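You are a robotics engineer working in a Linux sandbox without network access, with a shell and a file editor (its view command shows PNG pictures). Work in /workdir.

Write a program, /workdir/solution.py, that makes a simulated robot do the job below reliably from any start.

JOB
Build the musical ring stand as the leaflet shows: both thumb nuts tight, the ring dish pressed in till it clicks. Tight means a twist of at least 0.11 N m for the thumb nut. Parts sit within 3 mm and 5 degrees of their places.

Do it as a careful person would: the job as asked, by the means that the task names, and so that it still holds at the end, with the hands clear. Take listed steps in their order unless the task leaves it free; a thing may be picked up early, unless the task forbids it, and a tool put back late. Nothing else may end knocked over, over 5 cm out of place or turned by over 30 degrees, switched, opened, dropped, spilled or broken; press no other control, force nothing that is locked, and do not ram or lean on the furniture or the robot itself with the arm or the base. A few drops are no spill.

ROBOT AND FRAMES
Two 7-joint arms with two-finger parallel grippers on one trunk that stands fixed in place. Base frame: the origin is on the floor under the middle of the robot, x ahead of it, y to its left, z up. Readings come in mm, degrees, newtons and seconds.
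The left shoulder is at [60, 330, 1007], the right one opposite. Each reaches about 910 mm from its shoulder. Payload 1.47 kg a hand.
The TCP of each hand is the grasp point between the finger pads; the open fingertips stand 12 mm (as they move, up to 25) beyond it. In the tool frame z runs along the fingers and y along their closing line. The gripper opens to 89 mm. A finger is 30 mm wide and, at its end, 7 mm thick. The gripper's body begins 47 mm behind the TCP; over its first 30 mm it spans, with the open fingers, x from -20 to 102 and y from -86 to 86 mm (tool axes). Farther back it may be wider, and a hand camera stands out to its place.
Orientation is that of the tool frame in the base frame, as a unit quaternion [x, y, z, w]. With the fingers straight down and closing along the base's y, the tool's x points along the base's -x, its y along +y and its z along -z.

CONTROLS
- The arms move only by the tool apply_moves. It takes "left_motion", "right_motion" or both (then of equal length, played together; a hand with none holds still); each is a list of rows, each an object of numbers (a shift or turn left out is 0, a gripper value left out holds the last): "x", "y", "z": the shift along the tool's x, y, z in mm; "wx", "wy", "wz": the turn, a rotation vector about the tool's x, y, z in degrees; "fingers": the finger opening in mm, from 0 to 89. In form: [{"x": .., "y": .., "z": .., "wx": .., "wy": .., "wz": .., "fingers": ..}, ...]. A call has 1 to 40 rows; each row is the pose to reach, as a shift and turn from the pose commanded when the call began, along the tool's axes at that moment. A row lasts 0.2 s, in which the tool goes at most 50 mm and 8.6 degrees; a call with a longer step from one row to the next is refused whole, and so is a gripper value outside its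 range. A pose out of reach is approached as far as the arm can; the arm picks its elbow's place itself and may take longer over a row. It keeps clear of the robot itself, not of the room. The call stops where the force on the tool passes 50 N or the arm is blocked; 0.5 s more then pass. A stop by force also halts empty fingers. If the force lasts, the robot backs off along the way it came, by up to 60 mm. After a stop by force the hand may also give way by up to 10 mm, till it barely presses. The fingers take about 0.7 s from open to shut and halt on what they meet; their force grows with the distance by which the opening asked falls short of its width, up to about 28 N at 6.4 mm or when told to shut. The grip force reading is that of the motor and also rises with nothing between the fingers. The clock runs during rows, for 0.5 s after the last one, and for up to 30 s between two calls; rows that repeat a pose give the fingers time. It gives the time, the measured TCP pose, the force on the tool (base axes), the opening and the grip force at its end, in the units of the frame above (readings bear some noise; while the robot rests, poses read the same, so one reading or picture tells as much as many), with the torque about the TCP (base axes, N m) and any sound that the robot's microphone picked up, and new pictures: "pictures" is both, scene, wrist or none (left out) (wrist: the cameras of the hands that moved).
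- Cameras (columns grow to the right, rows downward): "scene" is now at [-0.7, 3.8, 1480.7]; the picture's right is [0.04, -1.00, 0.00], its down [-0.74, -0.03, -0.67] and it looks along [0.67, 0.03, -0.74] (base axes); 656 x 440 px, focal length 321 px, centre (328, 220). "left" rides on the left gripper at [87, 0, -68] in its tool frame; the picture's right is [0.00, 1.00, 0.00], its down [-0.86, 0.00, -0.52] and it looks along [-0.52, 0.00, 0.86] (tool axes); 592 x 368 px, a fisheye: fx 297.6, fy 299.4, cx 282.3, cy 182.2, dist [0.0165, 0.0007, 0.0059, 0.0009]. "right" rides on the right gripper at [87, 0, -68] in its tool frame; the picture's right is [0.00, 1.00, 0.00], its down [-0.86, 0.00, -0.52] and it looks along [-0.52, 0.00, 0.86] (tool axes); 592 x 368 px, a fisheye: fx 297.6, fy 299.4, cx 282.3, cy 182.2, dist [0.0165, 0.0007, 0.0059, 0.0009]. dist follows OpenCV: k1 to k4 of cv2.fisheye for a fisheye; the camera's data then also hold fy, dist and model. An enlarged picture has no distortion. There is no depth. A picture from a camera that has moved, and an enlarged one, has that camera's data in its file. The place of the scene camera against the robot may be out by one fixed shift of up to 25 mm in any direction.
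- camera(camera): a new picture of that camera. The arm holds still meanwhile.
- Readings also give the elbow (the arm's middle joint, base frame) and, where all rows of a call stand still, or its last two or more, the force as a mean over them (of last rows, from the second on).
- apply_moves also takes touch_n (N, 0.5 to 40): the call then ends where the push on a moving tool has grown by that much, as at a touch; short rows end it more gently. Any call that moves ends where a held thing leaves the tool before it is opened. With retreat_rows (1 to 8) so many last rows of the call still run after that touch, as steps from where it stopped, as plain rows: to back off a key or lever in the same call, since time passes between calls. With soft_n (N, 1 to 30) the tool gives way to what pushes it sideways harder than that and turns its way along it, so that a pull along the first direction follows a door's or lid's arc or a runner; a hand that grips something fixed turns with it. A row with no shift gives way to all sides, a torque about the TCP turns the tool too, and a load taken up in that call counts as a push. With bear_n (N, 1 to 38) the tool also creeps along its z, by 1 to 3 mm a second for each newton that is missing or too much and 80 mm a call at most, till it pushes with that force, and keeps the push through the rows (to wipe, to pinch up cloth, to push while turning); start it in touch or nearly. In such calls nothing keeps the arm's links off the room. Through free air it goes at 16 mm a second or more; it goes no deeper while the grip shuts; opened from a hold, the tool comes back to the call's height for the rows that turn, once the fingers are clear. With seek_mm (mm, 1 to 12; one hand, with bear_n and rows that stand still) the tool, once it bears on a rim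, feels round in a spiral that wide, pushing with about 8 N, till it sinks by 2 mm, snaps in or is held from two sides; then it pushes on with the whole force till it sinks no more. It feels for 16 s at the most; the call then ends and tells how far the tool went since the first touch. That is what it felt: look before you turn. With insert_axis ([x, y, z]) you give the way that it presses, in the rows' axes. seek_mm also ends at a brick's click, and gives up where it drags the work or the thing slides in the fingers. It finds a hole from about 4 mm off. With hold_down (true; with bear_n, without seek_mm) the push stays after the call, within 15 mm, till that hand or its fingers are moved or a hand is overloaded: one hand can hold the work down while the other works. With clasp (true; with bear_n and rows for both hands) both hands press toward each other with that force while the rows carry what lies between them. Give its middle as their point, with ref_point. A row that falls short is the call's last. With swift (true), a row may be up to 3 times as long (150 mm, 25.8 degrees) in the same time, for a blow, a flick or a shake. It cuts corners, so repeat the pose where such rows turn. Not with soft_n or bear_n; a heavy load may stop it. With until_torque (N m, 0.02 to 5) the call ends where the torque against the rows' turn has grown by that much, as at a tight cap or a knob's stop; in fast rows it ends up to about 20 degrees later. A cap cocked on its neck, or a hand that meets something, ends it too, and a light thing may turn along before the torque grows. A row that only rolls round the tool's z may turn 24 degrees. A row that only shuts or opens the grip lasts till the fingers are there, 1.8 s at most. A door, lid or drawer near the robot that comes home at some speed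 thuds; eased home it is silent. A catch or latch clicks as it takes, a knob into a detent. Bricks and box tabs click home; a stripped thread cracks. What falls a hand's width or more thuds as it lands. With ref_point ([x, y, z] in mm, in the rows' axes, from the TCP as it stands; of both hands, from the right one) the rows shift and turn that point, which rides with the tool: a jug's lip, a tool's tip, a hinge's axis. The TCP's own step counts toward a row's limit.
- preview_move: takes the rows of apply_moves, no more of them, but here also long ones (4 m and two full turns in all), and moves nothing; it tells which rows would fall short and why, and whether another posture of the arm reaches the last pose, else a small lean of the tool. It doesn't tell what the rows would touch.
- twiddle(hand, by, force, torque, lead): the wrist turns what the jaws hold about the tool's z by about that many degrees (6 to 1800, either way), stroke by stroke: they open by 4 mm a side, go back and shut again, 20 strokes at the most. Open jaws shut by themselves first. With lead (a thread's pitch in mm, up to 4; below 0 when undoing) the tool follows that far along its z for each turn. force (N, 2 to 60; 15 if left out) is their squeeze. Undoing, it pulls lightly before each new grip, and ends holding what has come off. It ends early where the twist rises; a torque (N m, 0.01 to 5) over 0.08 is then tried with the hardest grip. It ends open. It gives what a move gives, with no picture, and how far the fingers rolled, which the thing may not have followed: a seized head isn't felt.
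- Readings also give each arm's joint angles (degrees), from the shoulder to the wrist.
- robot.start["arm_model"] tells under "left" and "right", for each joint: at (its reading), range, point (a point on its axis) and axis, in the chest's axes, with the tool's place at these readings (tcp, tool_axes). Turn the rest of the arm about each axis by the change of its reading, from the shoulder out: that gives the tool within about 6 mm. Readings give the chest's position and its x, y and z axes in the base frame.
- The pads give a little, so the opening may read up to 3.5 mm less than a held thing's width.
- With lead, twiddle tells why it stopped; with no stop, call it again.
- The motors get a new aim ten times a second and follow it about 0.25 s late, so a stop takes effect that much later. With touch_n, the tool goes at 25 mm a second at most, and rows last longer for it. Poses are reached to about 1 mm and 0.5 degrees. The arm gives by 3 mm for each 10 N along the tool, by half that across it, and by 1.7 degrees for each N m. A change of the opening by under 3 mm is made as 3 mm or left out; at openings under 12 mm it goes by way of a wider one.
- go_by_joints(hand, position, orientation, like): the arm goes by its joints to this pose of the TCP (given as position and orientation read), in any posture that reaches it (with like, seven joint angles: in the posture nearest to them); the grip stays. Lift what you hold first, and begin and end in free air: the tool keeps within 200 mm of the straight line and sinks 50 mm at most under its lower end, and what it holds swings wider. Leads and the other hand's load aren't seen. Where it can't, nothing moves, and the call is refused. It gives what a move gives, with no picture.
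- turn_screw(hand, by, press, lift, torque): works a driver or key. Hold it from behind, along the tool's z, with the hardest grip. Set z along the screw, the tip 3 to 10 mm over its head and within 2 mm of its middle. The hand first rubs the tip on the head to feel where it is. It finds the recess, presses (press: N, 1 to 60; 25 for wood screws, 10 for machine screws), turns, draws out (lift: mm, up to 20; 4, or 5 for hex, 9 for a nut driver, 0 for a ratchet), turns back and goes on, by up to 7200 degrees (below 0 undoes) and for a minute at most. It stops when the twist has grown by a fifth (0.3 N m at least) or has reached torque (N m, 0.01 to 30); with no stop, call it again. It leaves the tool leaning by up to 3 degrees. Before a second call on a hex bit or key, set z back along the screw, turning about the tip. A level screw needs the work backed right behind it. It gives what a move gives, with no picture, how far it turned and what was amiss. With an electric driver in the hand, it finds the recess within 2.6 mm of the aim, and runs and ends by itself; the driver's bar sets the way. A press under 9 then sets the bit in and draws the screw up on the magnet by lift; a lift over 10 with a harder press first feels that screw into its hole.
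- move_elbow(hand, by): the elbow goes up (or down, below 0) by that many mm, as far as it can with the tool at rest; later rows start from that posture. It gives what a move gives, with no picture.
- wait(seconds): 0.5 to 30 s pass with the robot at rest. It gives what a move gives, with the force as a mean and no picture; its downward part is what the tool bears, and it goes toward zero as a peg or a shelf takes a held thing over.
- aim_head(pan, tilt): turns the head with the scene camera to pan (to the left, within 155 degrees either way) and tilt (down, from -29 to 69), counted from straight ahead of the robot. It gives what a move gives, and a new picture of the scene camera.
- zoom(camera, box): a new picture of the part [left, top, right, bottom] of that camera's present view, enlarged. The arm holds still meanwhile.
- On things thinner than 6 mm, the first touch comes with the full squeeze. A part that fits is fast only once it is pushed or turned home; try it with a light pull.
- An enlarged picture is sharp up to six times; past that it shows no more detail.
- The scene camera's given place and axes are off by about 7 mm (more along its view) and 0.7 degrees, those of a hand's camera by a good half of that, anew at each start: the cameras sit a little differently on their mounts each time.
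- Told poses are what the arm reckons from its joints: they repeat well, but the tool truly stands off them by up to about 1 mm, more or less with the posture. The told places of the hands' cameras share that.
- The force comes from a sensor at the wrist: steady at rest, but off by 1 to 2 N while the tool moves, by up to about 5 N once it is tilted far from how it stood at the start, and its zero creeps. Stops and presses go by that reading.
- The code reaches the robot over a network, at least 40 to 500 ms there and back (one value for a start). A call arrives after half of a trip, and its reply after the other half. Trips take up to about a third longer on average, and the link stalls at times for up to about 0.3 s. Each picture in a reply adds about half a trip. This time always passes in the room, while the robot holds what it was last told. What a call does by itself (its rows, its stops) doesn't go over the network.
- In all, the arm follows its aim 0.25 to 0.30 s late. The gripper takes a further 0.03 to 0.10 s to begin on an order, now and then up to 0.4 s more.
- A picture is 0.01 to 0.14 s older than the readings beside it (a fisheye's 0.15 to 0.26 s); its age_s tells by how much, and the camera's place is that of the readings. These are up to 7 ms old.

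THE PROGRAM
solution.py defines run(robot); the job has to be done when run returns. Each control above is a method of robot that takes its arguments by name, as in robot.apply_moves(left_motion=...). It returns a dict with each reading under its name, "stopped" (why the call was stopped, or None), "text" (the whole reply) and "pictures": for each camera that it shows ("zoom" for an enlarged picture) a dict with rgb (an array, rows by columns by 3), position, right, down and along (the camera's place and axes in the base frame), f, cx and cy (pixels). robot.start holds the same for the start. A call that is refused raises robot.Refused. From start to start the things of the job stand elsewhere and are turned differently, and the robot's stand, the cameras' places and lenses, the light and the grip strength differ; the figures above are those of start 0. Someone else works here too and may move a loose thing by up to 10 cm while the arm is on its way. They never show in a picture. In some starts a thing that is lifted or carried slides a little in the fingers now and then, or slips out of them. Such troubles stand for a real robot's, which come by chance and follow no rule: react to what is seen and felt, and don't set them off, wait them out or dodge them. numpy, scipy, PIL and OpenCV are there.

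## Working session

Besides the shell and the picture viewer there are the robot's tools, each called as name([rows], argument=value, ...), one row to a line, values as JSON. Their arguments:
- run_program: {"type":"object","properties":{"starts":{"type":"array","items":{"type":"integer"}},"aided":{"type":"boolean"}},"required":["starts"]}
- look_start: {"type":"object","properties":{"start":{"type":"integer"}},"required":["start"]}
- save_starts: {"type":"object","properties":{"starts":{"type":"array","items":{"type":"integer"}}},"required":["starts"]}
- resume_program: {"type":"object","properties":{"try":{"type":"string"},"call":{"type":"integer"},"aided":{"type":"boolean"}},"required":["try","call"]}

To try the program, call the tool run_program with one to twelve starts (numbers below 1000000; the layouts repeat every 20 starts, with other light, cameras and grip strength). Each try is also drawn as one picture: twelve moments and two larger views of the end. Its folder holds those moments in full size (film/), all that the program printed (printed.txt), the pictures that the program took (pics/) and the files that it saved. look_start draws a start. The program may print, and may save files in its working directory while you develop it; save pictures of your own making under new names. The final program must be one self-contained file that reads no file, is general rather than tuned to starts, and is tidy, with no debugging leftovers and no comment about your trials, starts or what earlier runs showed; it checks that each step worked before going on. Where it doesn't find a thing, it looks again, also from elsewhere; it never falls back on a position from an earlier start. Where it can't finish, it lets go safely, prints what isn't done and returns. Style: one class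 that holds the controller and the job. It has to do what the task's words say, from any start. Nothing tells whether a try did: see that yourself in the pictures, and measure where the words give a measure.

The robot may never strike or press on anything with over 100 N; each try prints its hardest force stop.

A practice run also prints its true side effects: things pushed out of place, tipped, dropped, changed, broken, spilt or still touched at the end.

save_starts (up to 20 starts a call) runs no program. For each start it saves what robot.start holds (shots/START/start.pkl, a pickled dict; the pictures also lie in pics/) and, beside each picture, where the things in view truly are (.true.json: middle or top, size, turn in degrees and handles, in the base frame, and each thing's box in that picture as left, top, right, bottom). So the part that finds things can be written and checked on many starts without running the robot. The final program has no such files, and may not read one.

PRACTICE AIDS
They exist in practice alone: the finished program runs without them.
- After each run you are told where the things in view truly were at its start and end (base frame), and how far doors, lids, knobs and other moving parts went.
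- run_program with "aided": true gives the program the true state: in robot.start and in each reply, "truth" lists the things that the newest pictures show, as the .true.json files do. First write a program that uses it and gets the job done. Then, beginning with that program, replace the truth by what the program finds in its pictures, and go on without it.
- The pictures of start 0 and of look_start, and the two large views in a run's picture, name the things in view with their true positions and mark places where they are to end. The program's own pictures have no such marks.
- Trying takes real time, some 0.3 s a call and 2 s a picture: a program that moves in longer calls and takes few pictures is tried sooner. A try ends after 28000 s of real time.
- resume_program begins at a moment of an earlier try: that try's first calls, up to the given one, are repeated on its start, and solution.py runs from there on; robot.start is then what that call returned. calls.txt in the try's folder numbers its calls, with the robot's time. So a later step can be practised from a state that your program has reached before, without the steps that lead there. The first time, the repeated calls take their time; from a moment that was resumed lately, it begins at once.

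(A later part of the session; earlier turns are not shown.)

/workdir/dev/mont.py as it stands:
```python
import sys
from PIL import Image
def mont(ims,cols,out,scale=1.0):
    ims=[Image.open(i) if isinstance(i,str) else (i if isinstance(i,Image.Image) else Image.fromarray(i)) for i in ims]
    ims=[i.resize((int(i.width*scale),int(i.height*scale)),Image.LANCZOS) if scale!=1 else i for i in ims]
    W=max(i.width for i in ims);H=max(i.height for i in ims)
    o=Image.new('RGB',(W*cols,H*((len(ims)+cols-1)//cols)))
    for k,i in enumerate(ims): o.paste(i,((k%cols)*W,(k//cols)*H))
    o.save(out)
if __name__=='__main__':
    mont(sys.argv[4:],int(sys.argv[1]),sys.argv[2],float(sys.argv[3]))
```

View /tmp/a.png

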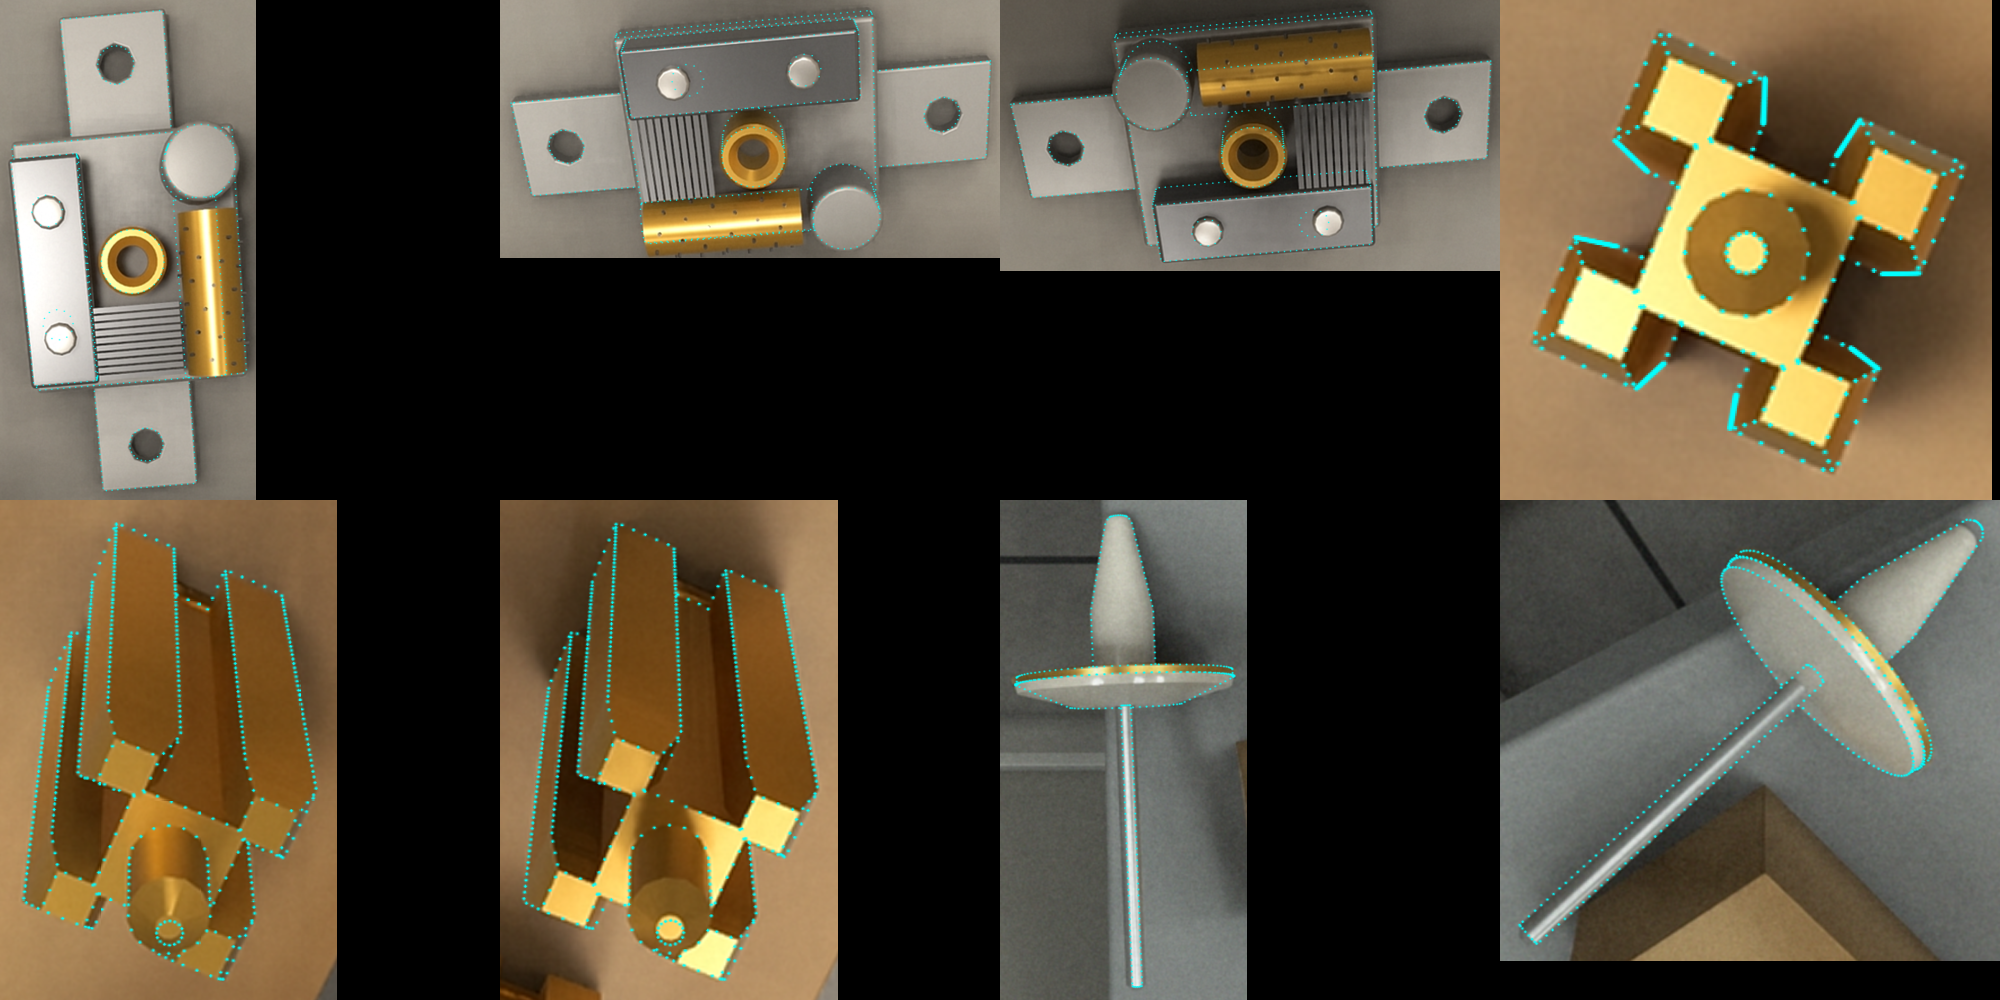

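```bash
cd /workdir; ls; ls dev
```

```text
dev
pics
runs
shots
solution.py
start0
cals.pkl
devv.py
e1.py
e2.py
e3.py
e4.py
e5.py
geo.py
kin0.py
lib0.py
mont.py
```

```bash
cd /workdir/dev; cat geo.py
```

```text
import cv2
import numpy as np
from scipy import ndimage
from scipy.optimize import least_squares
from scipy.spatial import ConvexHull
from scipy.spatial.transform import Rotation

X, Y, Z = np.eye(3)
RED, BRASS, WOOD, GREY, WHITE, CLEAR = range(6)


def turn(axis, degrees):
    return Rotation.from_rotvec(np.radians(degrees) * np.asarray(axis, float)).as_matrix()


def frame(position=(0, 0, 0), rotation=np.eye(3)):
    pose = np.eye(4)
    pose[:3, :3], pose[:3, 3] = rotation, position
    return pose


def flat(x, y, z, yaw=0.0):
    return frame((x, y, z), turn(Z, yaw))


def twist(step):
    """The pose of a shift (mm) and a rotation vector (degrees)."""
    return frame(step[:3], Rotation.from_rotvec(step[3:], degrees=True).as_matrix())


def untwist(pose):
    return np.r_[pose[:3, 3], Rotation.from_matrix(pose[:3, :3]).as_rotvec(degrees=True)]


def apply(pose, points):
    return np.asarray(points, float) @ pose[:3, :3].T + pose[:3, 3]


inv = np.linalg.inv
norm = np.linalg.norm


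def box(x0, x1, y0, y1, z0, z1):
    return np.array([(x, y, z) for x in (x0, x1) for y in (y0, y1) for z in (z0, z1)], float)


def ring(radius, z, x=0.0, y=0.0, sides=24):
    angle = (np.arange(sides) + 0.5) * 2 * np.pi / sides
    return np.c_[x + radius * np.cos(angle), y + radius * np.sin(angle), np.full(sides, z)]


def lathe(*profile, x=0.0, y=0.0, sides=24):
    """The corners of a convex solid of revolution, from its (radius, z) pairs."""
    return np.vstack([ring(radius, z, x, y, sides) for radius, z in profile])


def square(half, z, x=0.0, y=0.0):
    return ring(half * np.sqrt(2), z, x, y, 4)


def build_shape(solids, marks=(), spacing=2.0):
    """A part's model: convex solids with their colours, and outlines (with normals) on their faces."""
    edges, faces, hulls = [], [], []
    chance = np.random.default_rng(0)

    def add_edge(a, b, side_a, side_b, sharp):
        count = max(1, round(norm(b - a) / spacing))
        for share in (np.arange(count) + 0.5) / count:
            edges.append(np.r_[a + share * (b - a), (b - a) / norm(b - a), side_a, side_b, sharp])

    for points, colour in solids:
        hull = ConvexHull(points)
        hulls.append(np.unique(hull.equations.round(5), axis=0))
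        for i, (corners, neighbours) in enumerate(zip(hull.simplices, hull.neighbors)):
            normal = hull.equations[i, :3]
            for k, j in enumerate(neighbours):
                bend = normal @ hull.equations[j, :3]
                if j > i and bend < 0.9999:
                    add_edge(*points[np.delete(corners, k)], normal, hull.equations[j, :3], bend < 0.6)
            a, b, c = points[corners]
            count = chance.poisson(norm(np.cross(b - a, c - a)) / (8 * spacing ** 2))
            faces += [np.r_[mix @ points[corners], normal, colour] for mix in chance.dirichlet((1, 1, 1), count)]
    for outline, normal in marks:
        for a, b in zip(outline, np.roll(outline, -1, axis=0)):
            add_edge(a, b, normal, normal, True)
    return {"edges": np.array(edges), "faces": np.array(faces), "hulls": hulls,
            "corners": np.vstack([points for points, _ in solids])}


def hidden(points, eye, hulls, margin=-0.1):
    """Which points are screened from the eye by the hulls, grown by the margin."""
    screened = np.zeros(len(points), bool)
    for planes in hulls:
        outside = points @ planes[:, :3].T + planes[:, 3] - margin
        rate = (eye - points) @ planes[:, :3].T
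        reach = -outside / np.where(np.abs(rate) < 1e-9, 1e-9, rate)
        enter = np.where(rate <= -1e-9, reach, 0).max(axis=1, initial=0)
        leave = np.where(rate > -1e-9, reach, 1).min(axis=1, initial=1)
        screened |= enter < leave
    return screened


def project(view, points):
    local = (np.asarray(points, float) - view["camera"][:3, 3]) @ view["camera"][:3, :3]
    return view["centre"] + view["f"] * local[..., :2] / np.maximum(local[..., 2:], 1.0)


def on_level(view, pixels, height):
    """Where the rays through the pixels meet a level plane."""
    pixels = np.atleast_2d(pixels)
    rays = np.c_[(pixels - view["centre"]) / view["f"], np.ones(len(pixels))] @ view["camera"][:3, :3].T
    eye = view["camera"][:3, 3]
    return eye + rays * ((height - eye[2]) / rays[:, 2:])


def sample(image, pixels):
    grid = np.ascontiguousarray(pixels, np.float32)
    return cv2.remap(image, grid, None, cv2.INTER_LINEAR, borderMode=cv2.BORDER_REPLICATE)


def in_sight(shape, pose, view, points):
    """Which of the part's points lie in the picture, screened neither by itself nor by anything known."""
    eye = view["camera"][:3, 3]
    world = apply(pose, points)
    pixels = project(view, world)
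    seen = ((pixels > 3) & (pixels < np.array(view["image"].shape[1::-1]) - 4)).all(axis=1)
    seen[seen] = ~hidden(points[seen], apply(inv(pose), eye), shape["hulls"])
    for hulls, place, margin in view["screens"]:
        back = inv(place)
        seen[seen] = ~hidden(apply(back, world[seen]), apply(back, eye), hulls, margin)
    return seen


def visible_edges(shape, pose, view):
    """The part's edge points that show in a view, with their pixels and normals in the picture."""
    edges = shape["edges"]
    sight = apply(inv(pose), view["camera"][:3, 3]) - edges[:, :3]
    front_a, front_b = ((edges[:, k:k + 3] * sight).sum(axis=1) > 0 for k in (6, 9))
    edges = edges[np.where(edges[:, 12] > 0, front_a | front_b, front_a != front_b)]
    edges = edges[in_sight(shape, pose, view, edges[:, :3])]
    pixels = project(view, apply(pose, edges[:, :3]))
    along = project(view, apply(pose, edges[:, :3] + 0.1 * edges[:, 3:6])) - pixels
    return edges[:, :3], pixels, along[:, ::-1] * (1, -1) / np.maximum(norm(along, axis=1), 1e-9)[:, None]


def match_edges(view, pixels, normals, reach):
    """For each pixel, how far along its normal the clearest nearby edge lies, and how strong it is."""
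    steps = np.arange(-round(2 * reach) - 2, round(2 * reach) + 3) * 0.5
    profile = sample(view["image"], pixels[:, None] + steps[:, None] * normals[:, None])
    slope = norm(profile[:, 2:] - profile[:, :-2], axis=2)
    inner, steps = slope[:, 1:-1], steps[2:-2]
    peak = (inner >= slope[:, :-2]) & (inner >= slope[:, 2:])
    best = np.argmax(peak * np.sqrt(inner) * np.exp(-(steps / reach) ** 2), axis=1)
    rows = np.arange(len(best))
    before, top, after = (slope[rows, best + k] for k in range(3))
    fine = 0.25 * (after - before) / np.maximum(2 * top - before - after, 1e-6)
    return steps[best] + np.clip(fine, -0.25, 0.25), top * peak[rows, best]


def fit(shape, pose, views, spread, reach=4.0, axes=None):
    """Refines a part's pose on the edges in the views.

    The spread (mm and degrees, along and about the axes of a frame) tells how far it may be out; the reach
    (mm) how far to look for edges. Gives the pose and the share of the edges that were found in place.
    """
    axes = pose if axes is None else axes
    within = inv(axes) @ pose
    free = np.diag(np.asarray(spread, float))[np.asarray(spread) > 0]
    state = np.zeros(len(free))
    share = 0.0
    for width in reach * np.array([1, 1, 0.7, 0.5, 0.35, 0.2, 0, 0]):
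        now = axes @ twist(state @ free) @ within
        nudged = [axes @ twist(state @ free + 1e-3 * row) @ within for row in free]
        slopes, gaps, weights, found = [], [], [], []
        for view in views:
            points, pixels, normals = visible_edges(shape, now, view)
            if len(points) < 8:
                continue
            span = max(2.0, width * view["f"] / norm(now[:3, 3] - view["camera"][:3, 3]))
            gap, strength = match_edges(view, pixels, normals, span)
            slopes.append(np.stack([((project(view, apply(other, points)) - pixels) * normals).sum(axis=1) * 1e3
                                    for other in nudged], axis=1))
            gaps.append(gap)
            weights.append(np.c_[np.clip(strength / 6 - 0.3, 0, 1), np.full(len(gap), 0.3 * span)])
            found.append((strength > 3) & (np.abs(gap) < 1.3))
        if not gaps:
            return now, 0.0
        slopes, gaps, (clear, scale) = np.vstack(slopes), np.concatenate(gaps), np.vstack(weights).T
        step = np.zeros(len(free))
        for _ in range(6):
            weight = clear / (1 + ((gaps - slopes @ step) / scale) ** 2) / (10 * scale ** 2)
            step = np.linalg.solve((slopes.T * weight) @ slopes + np.eye(len(free)),
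                                   (slopes.T * weight) @ gaps - state)
        state += step
        share = np.concatenate(found).mean()
    return axes @ twist(state @ free) @ within, share


def colour_maps(image, white):
    """How well each pixel suits each of the colours, from -1 to 1."""
    balanced = image / white
    red, green, blue = np.moveaxis(balanced, 2, 0)
    warmth = (red - blue) / (red + 0.04)
    hue = (green - blue) / np.maximum(red - blue, 1e-3)
    light = green / max(np.median(green[np.abs(warmth) < 0.15]) if (np.abs(warmth) < 0.15).any() else 1.0, 0.05)

    def ramp(value, low, high):
        return np.clip(2 * (value - low) / (high - low) - 1, -1, 1)

    maps = {RED: np.minimum(ramp(warmth, 0.1, 0.3), ramp(hue, 0.5, 0.38)),
            BRASS: np.minimum(ramp(warmth, 0.25, 0.5), ramp(hue, 0.42, 0.56)),
            WOOD: np.minimum(ramp(warmth, 0.15, 0.35), ramp(hue, 0.36, 0.48)),
            GREY: ramp(warmth, 0.35, 0.15),
            WHITE: np.minimum(ramp(warmth, 0.4, 0.2), ramp(light, 0.7, 1.25)),
            CLEAR: np.zeros_like(warmth)}
    return np.stack([maps[colour] for colour in sorted(maps)]).astype(np.float32)


def edge_maps(image, blur):
    """How near each pixel is to an edge, for eight directions of the edge's normal."""
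    across, down = (cv2.Sobel(image, cv2.CV_32F, dx, 1 - dx, scale=0.125) for dx in (1, 0))
    whole = np.sqrt((across ** 2 + down ** 2).sum(axis=2)) + 1e-6
    kernel = cv2.getStructuringElement(cv2.MORPH_ELLIPSE, (2 * round(blur * 0.6) + 1,) * 2)
    maps = []
    for angle in np.arange(8) * np.pi / 8:
        aligned = norm(across * np.float32(np.cos(angle)) + down * np.float32(np.sin(angle)), axis=2) / whole
        maps.append(cv2.GaussianBlur(cv2.dilate(np.clip(whole / 5 - 0.3, 0, 1) * aligned ** 8, kernel), (0, 0), blur * 0.6))
    return np.stack(maps)


def visible_faces(shape, pose, view):
    """The pixels and colours of the part's face points that show in a view."""
    faces = shape["faces"]
    sight = apply(inv(pose), view["camera"][:3, 3]) - faces[:, :3]
    faces = faces[((faces[:, 3:6] * sight).sum(axis=1) > 0.3 * norm(sight, axis=1)) & (faces[:, 6] != CLEAR)]
    faces = faces[::max(1, len(faces) // 200)]
    faces = faces[in_sight(shape, pose, view, faces[:, :3])]
    return project(view, apply(pose, faces[:, :3])), faces[:, 6].astype(int)


def look_up(maps, layers, pixels):
    columns = np.clip(np.rint(pixels[..., 0]).astype(int), 0, maps.shape[2] - 1)
    rows = np.clip(np.rint(pixels[..., 1]).astype(int), 0, maps.shape[1] - 1)
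    return maps[layers, rows, columns]


def colour_agreement(shape, pose, view):
    pixels, colours = visible_faces(shape, pose, view)
    return look_up(view["colours"], colours, pixels).mean() if len(pixels) else 0.0


def sweep(shape, poses, view, shifts, slack):
    """Tries each pose at each shift (mm), and gives the best shift of each, the best poses first."""
    middle = apply(poses[0], shape["corners"].mean(axis=0))
    blur = max(1, round(slack * view["f"] / norm(middle - view["camera"][:3, 3])))
    if blur not in view["edge maps"]:
        view["edge maps"][blur] = edge_maps(view["image"], blur)
    moves = (project(view, middle + shifts) - project(view, middle))[:, None]
    ranked = []
    for pose in poses:
        _, pixels, normals = visible_edges(shape, pose, view)
        spots, colours = visible_faces(shape, pose, view)
        if len(pixels) < 20 or not len(spots):
            continue
        some = slice(None, None, max(1, len(pixels) // 200))
        layers = np.rint(np.arctan2(normals[some, 1], normals[some, 0]) * 8 / np.pi).astype(int) % 8
        scores = (look_up(view["edge maps"][blur], layers, pixels[some] + moves).mean(axis=1)
                  + 0.4 * look_up(view["colours"], colours, spots + moves).mean(axis=1))
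        ranked.append((scores.max(), frame(shifts[scores.argmax()]) @ pose))
    return sorted(ranked, key=lambda entry: -entry[0])


def grid(radius, step, first=X, second=Y):
    """Shifts that fill a disc in the plane of two directions."""
    line = step * np.arange(-int(radius / step), int(radius / step) + 1)
    return np.array([a * first + b * second for a in line for b in line if np.hypot(a, b) <= radius])
```

```bash
cd /workdir/dev; cat lib0.py kin0.py devv.py; cat e5.py
```

```text
import numpy as np, pickle, json
from scipy.spatial.transform import Rotation as Rot
def rz(d): return Rot.from_euler('z',d,degrees=True).as_matrix()
def ry(d): return Rot.from_euler('y',d,degrees=True).as_matrix()
def rx(d): return Rot.from_euler('x',d,degrees=True).as_matrix()
DOWN=np.diag([-1.,1,-1])
def down(yaw,tilt=0): return rz(yaw)@DOWN@ry(tilt)
class Bot:
    def __init__(s,robot):
        s.r=robot; s.st=dict(robot.start); s.n=0; s.log=[]
    def call(s,name,**kw):
        r=getattr(s.r,name)(**kw)
        s.st.update({k:v for k,v in r.items() if k!='pictures'})
        return r
    def pose(s,h):
        return np.array(s.st[h+'_position'],float),Rot.from_quat(s.st[h+'_orientation']).as_matrix()
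    def move(s,h,p,R=None,fingers=None,step=45,**kw):
        p0,R0=s.pose(h); R=R0 if R is None else R
        d=R0.T@(np.array(p,float)-p0); w=Rot.from_matrix(R0.T@R).as_rotvec(degrees=True)
        n=int(max(1,np.ceil(np.linalg.norm(d)/step),np.ceil(np.linalg.norm(w)/8)))
        rows=[dict(zip(('x','y','z','wx','wy','wz'),map(float,np.r_[d,w]*(i+1)/n))) for i in range(n)]
        if fingers is not None:
            for r in rows: r['fingers']=fingers
        r=s.call('apply_moves',**{h+'_motion':rows},**kw)
        p1,R1=s.pose(h)
        print('move',h,np.round(p,1),'err',np.round(p1-p,1),np.round(Rot.from_matrix(R1@R.T).as_rotvec(degrees=True),2),r['stopped'],s.st[h+'_joint angles'],s.st[h+'_ft_force'],s.st[h+'_opening'])
        return r
    def grip(s,h,w):
        r=s.call('apply_moves',**{h+'_motion':[{'fingers':w}]})
        print('grip',h,w,s.st[h+'_opening'],s.st[h+'_finger_force'],s.st[h+'_ft_force'])
        return r
    def keep(s,pic,tag,h=None):
        s.log.append(dict(tag=tag,pic=pic,st={k:v for k,v in s.st.items() if k not in('pictures','arm_model')},hand=h))
    def snap(s,h,tag=''):
        r=s.call('camera',camera=h); s.keep(r['pictures'][h],tag,h); return r['pictures'][h]
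    def zoom_at(s,h,full,P,size,tag=''):
        C=np.array(full['position']);M=np.array([full['right'],full['down'],full['along']])
        q=M@(np.array(P,float)-C); d=np.linalg.norm(q)
        if 'dist' in full:
            th=np.arctan2(np.hypot(q[0],q[1]),q[2]); k=full['dist']
            td=th*(1+k[0]*th**2+k[1]*th**4+k[2]*th**6+k[3]*th**8); rr=np.hypot(q[0],q[1])
            u=full['cx']+full['f']*td*q[0]/rr; v=full['cy']+full['fy']*td*q[1]/rr
        else:
            u=full['cx']+full['f']*q[0]/q[2]; v=full['cy']+full['f']*q[1]/q[2]
        H,W=full['rgb'].shape[:2]
        hh=size/d*full['f']/2; hw=hh*W/H
        box=[int(max(0,u-hw)),int(max(0,v-hh)),int(min(W,u+hw)),int(min(H,v+hh))]
        r=s.call('zoom',camera=h,box=box); s.keep(r['pictures']['zoom'],tag,h); print('zoom',tag,box,r['text'][-200:],r['pictures']['zoom']['rgb'].shape)
        return r['pictures']['zoom']
    def save(s): pickle.dump(s.log,open('log.pkl','wb'))
def fk(model,q):
    q=np.atleast_2d(q); N=len(q)
    R=np.tile(np.eye(3),(N,1,1)); t=np.tile([0,0,1007.],(N,1))
    pts=[];axs=[]
    for j in range(7):
        a=np.array(model['axis'][j]); a=a/np.linalg.norm(a); c=np.array(model['point'][j])
        pts.append(R@c+t); axs.append(R@a)
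        Rj=Rot.from_rotvec(np.radians(q[:,j]-model['at'][j])[:,None]*a).as_matrix()
        t=t+np.einsum('nij,nj->ni',R,c-Rj@c); R=R@Rj
    return R@np.array(model['tcp'])+t,R@np.array(model['tool_axes']).T,np.stack(pts,1),np.stack(axs,1)
def ik(model,p,R,q0,home=None,it=80):
    q=np.atleast_2d(np.array(q0,float)).copy()
    for i in range(it):
        P,RR,pts,axs=fk(model,q)
        e=np.c_[(p-P)/300,Rot.from_matrix(R@RR.transpose(0,2,1)).as_rotvec()]
        J=np.concatenate([np.cross(axs,P[:,None]-pts)/300,axs],2).transpose(0,2,1)
        Ji=J.transpose(0,2,1)@np.linalg.inv(J@J.transpose(0,2,1)+1e-3*np.eye(6))
        d=np.einsum('nij,nj->ni',Ji,e)
        if home is not None and i<it-10:
            g=np.radians(home-q)*np.array([0,0,1,0,0,0,0])*0.5
            d+=g-np.einsum('nij,nj->ni',Ji@J,g)
        d*=np.minimum(1,0.3/np.abs(d).max(1))[:,None]
        q+=np.degrees(d)
    return q,e
def joints(b,h,p,R,home=None):
    m=b.r.start['arm_model'][h]
    home=np.array([0,0,0,90,0,90,0.]) if home is None else home
    q,e=ik(m,np.array(p,float),R,home,home)
    t0=b.st['t']
    r=b.call('go_by_joints',hand=h,position=[float(x) for x in p],orientation=[float(x) for x in Rot.from_matrix(R).as_quat()],like=[float(x) for x in q[0]])
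    print('joints',h,np.round(q[0]),'->',b.st[h+'_joint angles'],np.round(b.pose(h)[0]-p,1),b.st['t']-t0,r['stopped'])
from geo import *
import pickle,json,glob
from mont import mont
np.set_printoptions(precision=2,suppress=True,linewidth=160)
def mkview(l,corr=np.eye(4)):
    p=l['pic']; h=l['hand']
    cam=frame(p['position'],Rotation.from_matrix(np.array([p['right'],p['down'],p['along']]).T).as_matrix())
    tool=frame(l['st'][h+'_position'],Rotation.from_quat(l['st'][h+'_orientation']).as_matrix())
    rgb=p['rgb'].astype(np.float32)
    w=l['st'][h+'_opening']; tip=25.3-54.5+np.sqrt(54.5**2-(w/2-9.5)**2)
    fing=build_shape([(box(-15,15,s*w/2,s*(w/2+7),tip-45,tip),0) for s in (1,-1)]+[(box(-15,15,s*w/2,s*(w/2+15),tip-60,tip-11),0) for s in (1,-1)],spacing=50)['hulls']
    return dict(told=cam,camera=cam@corr,f=p['f'],centre=np.array([p['cx'],p['cy']])-0.5,image=cv2.GaussianBlur(rgb,(0,0),0.8),rgb=p['rgb'],screens=[(fing,tool,4.0)],tool=tool,hand=h,w=w)
def overlay(view,items,scale=2,crop=None):
    im=cv2.resize(view['rgb'],None,fx=scale,fy=scale,interpolation=cv2.INTER_CUBIC); allp=[]
    for shape,pose in items:
        _,px,_=visible_edges(shape,pose,view); allp.append(px)
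        for u,v in (px+0.5)*scale-0.5: cv2.circle(im,(int(u*16),int(v*16)),12,(0,255,255),-1,cv2.LINE_AA,4)
    if crop:
        px=np.vstack(allp); a=np.maximum(0,(px.min(0)-crop)*scale).astype(int); b=((px.max(0)+crop)*scale).astype(int)
        im=im[a[1]:b[1],a[0]:b[0]]
    return im
def truth(s):
    seen={}
    for c in ('scene','left','right'):
        for t in json.load(open(f'/workdir/shots/{s%20}/pics/000_{c}.true.json'))['things']: seen[(t['name'],tuple(t['centre']))]=t
    return list(seen.values())
def tr(s,name): return [t for t in truth(s) if t['name']==name]
def dimfit(make,dims,pose,views,spread,rounds=5,reach=2.5,fixed=(),pernoise=0.4,cal=None):
    """fit dims + pose + per-view shifts (+ per hand calibration)"""
    from scipy.spatial import cKDTree
    keys=[k for k in dims if k not in fixed]; d0=np.array([dims[k] for k in keys],float); nd=len(keys)
    hands=sorted({v['hand'] for v in views}) if cal is not None else []
    x=np.zeros(nd+6+3*len(views)+6*len(hands)); spread=np.array(spread,float); cache={}
    def unpack(x):
        key=tuple(x[:nd])
        if key not in cache: cache[key]=make({**dims,**dict(zip(keys,d0+x[:nd]))})
        vs=[]
        for i,v in enumerate(views):
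            c=v['camera']
            if hands: j=nd+6+3*len(views)+6*hands.index(v['hand']); c=v['told']@twist(x[j:j+6]*[4,4,4,.4,.4,.4])
            vs.append({**v,'camera':frame(x[nd+6+3*i:nd+9+3*i]*pernoise)@c})
        return cache[key],pose@twist(x[nd:nd+6]*spread),vs
    for r in range(rounds):
        sh,P,vs=unpack(x); obs=[]
        for v in vs:
            pts,px,n=visible_edges(sh,P,v); span=max(2,reach*(0.55**r)*v['f']/norm(P[:3,3]-v['camera'][:3,3]))
            g,s=match_edges(v,px,n,span); ok=s>4
            obs.append((pts[ok],px[ok]+g[ok,None]*n[ok],n[ok],span))
        memo={}
        def res(x):
            sh2,P2,vs=unpack(x); out=[]
            for i,(v,(pts,px,n,span)) in enumerate(zip(vs,obs)):
                k=(id(sh2),i)
                if k not in memo:
                    if sh2 is sh: memo[k]=pts
                    else:
                        e0=sh['edges'][cKDTree(sh['edges'][:,:3]).query(pts)[1]]; e=sh2['edges']
                        f=lambda e:np.c_[e[:,:3],3*np.abs(e[:,3:6]),3*(e[:,6:9]+e[:,9:12])]
                        e=e[cKDTree(f(e)).query(f(e0))[1]]
                        memo[k]=e[:,:3]+e[:,3:6]*((pts-e[:,:3])*e[:,3:6]).sum(1)[:,None]
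                out.append(((project(v,apply(P2,memo[k]))-px)*n).sum(1)/(0.3*span))
            return np.r_[np.concatenate(out),x[nd:]*2,x[:nd]*0.3]
        for it in range(3):
            r0=res(x); J=np.stack([(res(x+0.02*e)-r0)/0.02 for e in np.eye(len(x))],1)
            m=len(r0)-len(x); st=np.zeros(len(x))
            for k in range(6):
                w=np.ones(len(r0)); w[:m]=1/(1+(r0+J@st)[:m]**2)
                st=-np.linalg.solve((J.T*w)@J,(J.T*w)@r0)
            x=x+st
    sh,P,vs=unpack(x)
    info=dict(med=np.median(np.abs(res(x)[:m]))*0.6,shifts=x[nd+6:nd+6+3*len(views)].reshape(-1,3)*pernoise,cal={h:x[nd+6+3*len(views)+6*j:][:6]*[4,4,4,.4,.4,.4] for j,h in enumerate(hands)})
    return {**dims,**dict(zip(keys,(d0+x[:nd]).round(2).tolist()))},sh,P,vs,info
NOM=frame((87,0,-68),turn(Y,-31.2)@turn(Z,90))
def plate(x0,x1,y0,y1,z0,z1,r):
    a=np.radians(np.linspace(0,90,6)); pts=[]
    for y in (y0,y1):
        pts+=[(x1-r+r*np.cos(t),y,z1-r+r*np.sin(t)) for t in a]+[(x1,y,z0)]
        pts+=[(x0+r-r*np.cos(t),y,z1-r+r*np.sin(t)) for t in a]+[(x0,y,z0)]
    return np.array(pts)
def tipz(w): return 25.3-54.5+np.sqrt(54.5**2-(w/2-9.5)**2)
def prep(v,white=None):
    if white is None:
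        px=v['image'].reshape(-1,3); px=px[(px[:,1]>70)&((px[:,0]-px[:,2])/(px[:,0]+1)<0.3)]; white=np.median(px,0)
    v['colours']=colour_maps(v['image'],white.astype(np.float32)); v['edge maps']={}; v['white']=white
    return v
def run(robot):
    import builtins; pr=builtins.print; builtins.print=lambda *a,**k:None
    b=Bot(robot)
    try:
        T={t['name']:t for t in robot.start['truth']}
        R=down(180,52)
        def at(y): return np.array([640,y,1130])-R@[87,0,-68]
        joints(b,'right',at(-370),R); joints(b,'left',at(380),R)
        def view(h,P,yaw,tilt,d,size,tag):
            R=down(yaw,tilt); cam=np.array([87,0,-68.]); al=np.array([-0.36,0,0.933])
            p=np.array(P)-R@(cam+al*d)
            b.move(h,[*b.pose(h)[0][:2],max(950,b.pose(h)[0][2])]); b.move(h,[p[0],p[1],max(950,p[2])],down(180)); b.move(h,[p[0],p[1],max(950,p[2])],R)
            b.move(h,p,R); b.zoom_at(h,b.snap(h,'full'),P,size,tag)
        for h,y,park in (('right',-120,-370),('left',200,380)):
            b.move(h,at(y),R)
            for w,box in ((89,[120,215,445,345]),(50,[190,195,375,325]),(20,[215,190,350,320])):
                b.grip(h,w); r=b.call('zoom',camera=h,box=box); b.keep(r['pictures']['zoom'],'fingers',h)
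            b.grip(h,89)
            if T['wooden plinth']['centre'][0]<530:
                if h=='right':
                    for name,size,d in (('music movement',70,190),('thumb nut',34,180),('pillar',70,200)):
                        P=[t for t in robot.start['truth'] if t['name']==name][-1]['centre']
                        for yaw,tl in ((200,20),(290,0),(110,0),(60,-12)): view(h,P,yaw,tl,d,size,name)
                else:
                    for name,size,d in (('ring dish',100,230),('wooden cover',120,230),('pane holder',160,270)):
                        P=T[name]['centre']
                        for yaw,tl in ((160,25),(250,0),(70,0)): view(h,P,yaw,tl,d,size,name)
                b.move(h,[*b.pose(h)[0][:2],1000]); b.move(h,at(park),down(180))
            b.move(h,at(park),R)
    finally:
        b.log=[l for l in b.log if l['tag']!='full']; b.save(); builtins.print=pr
```

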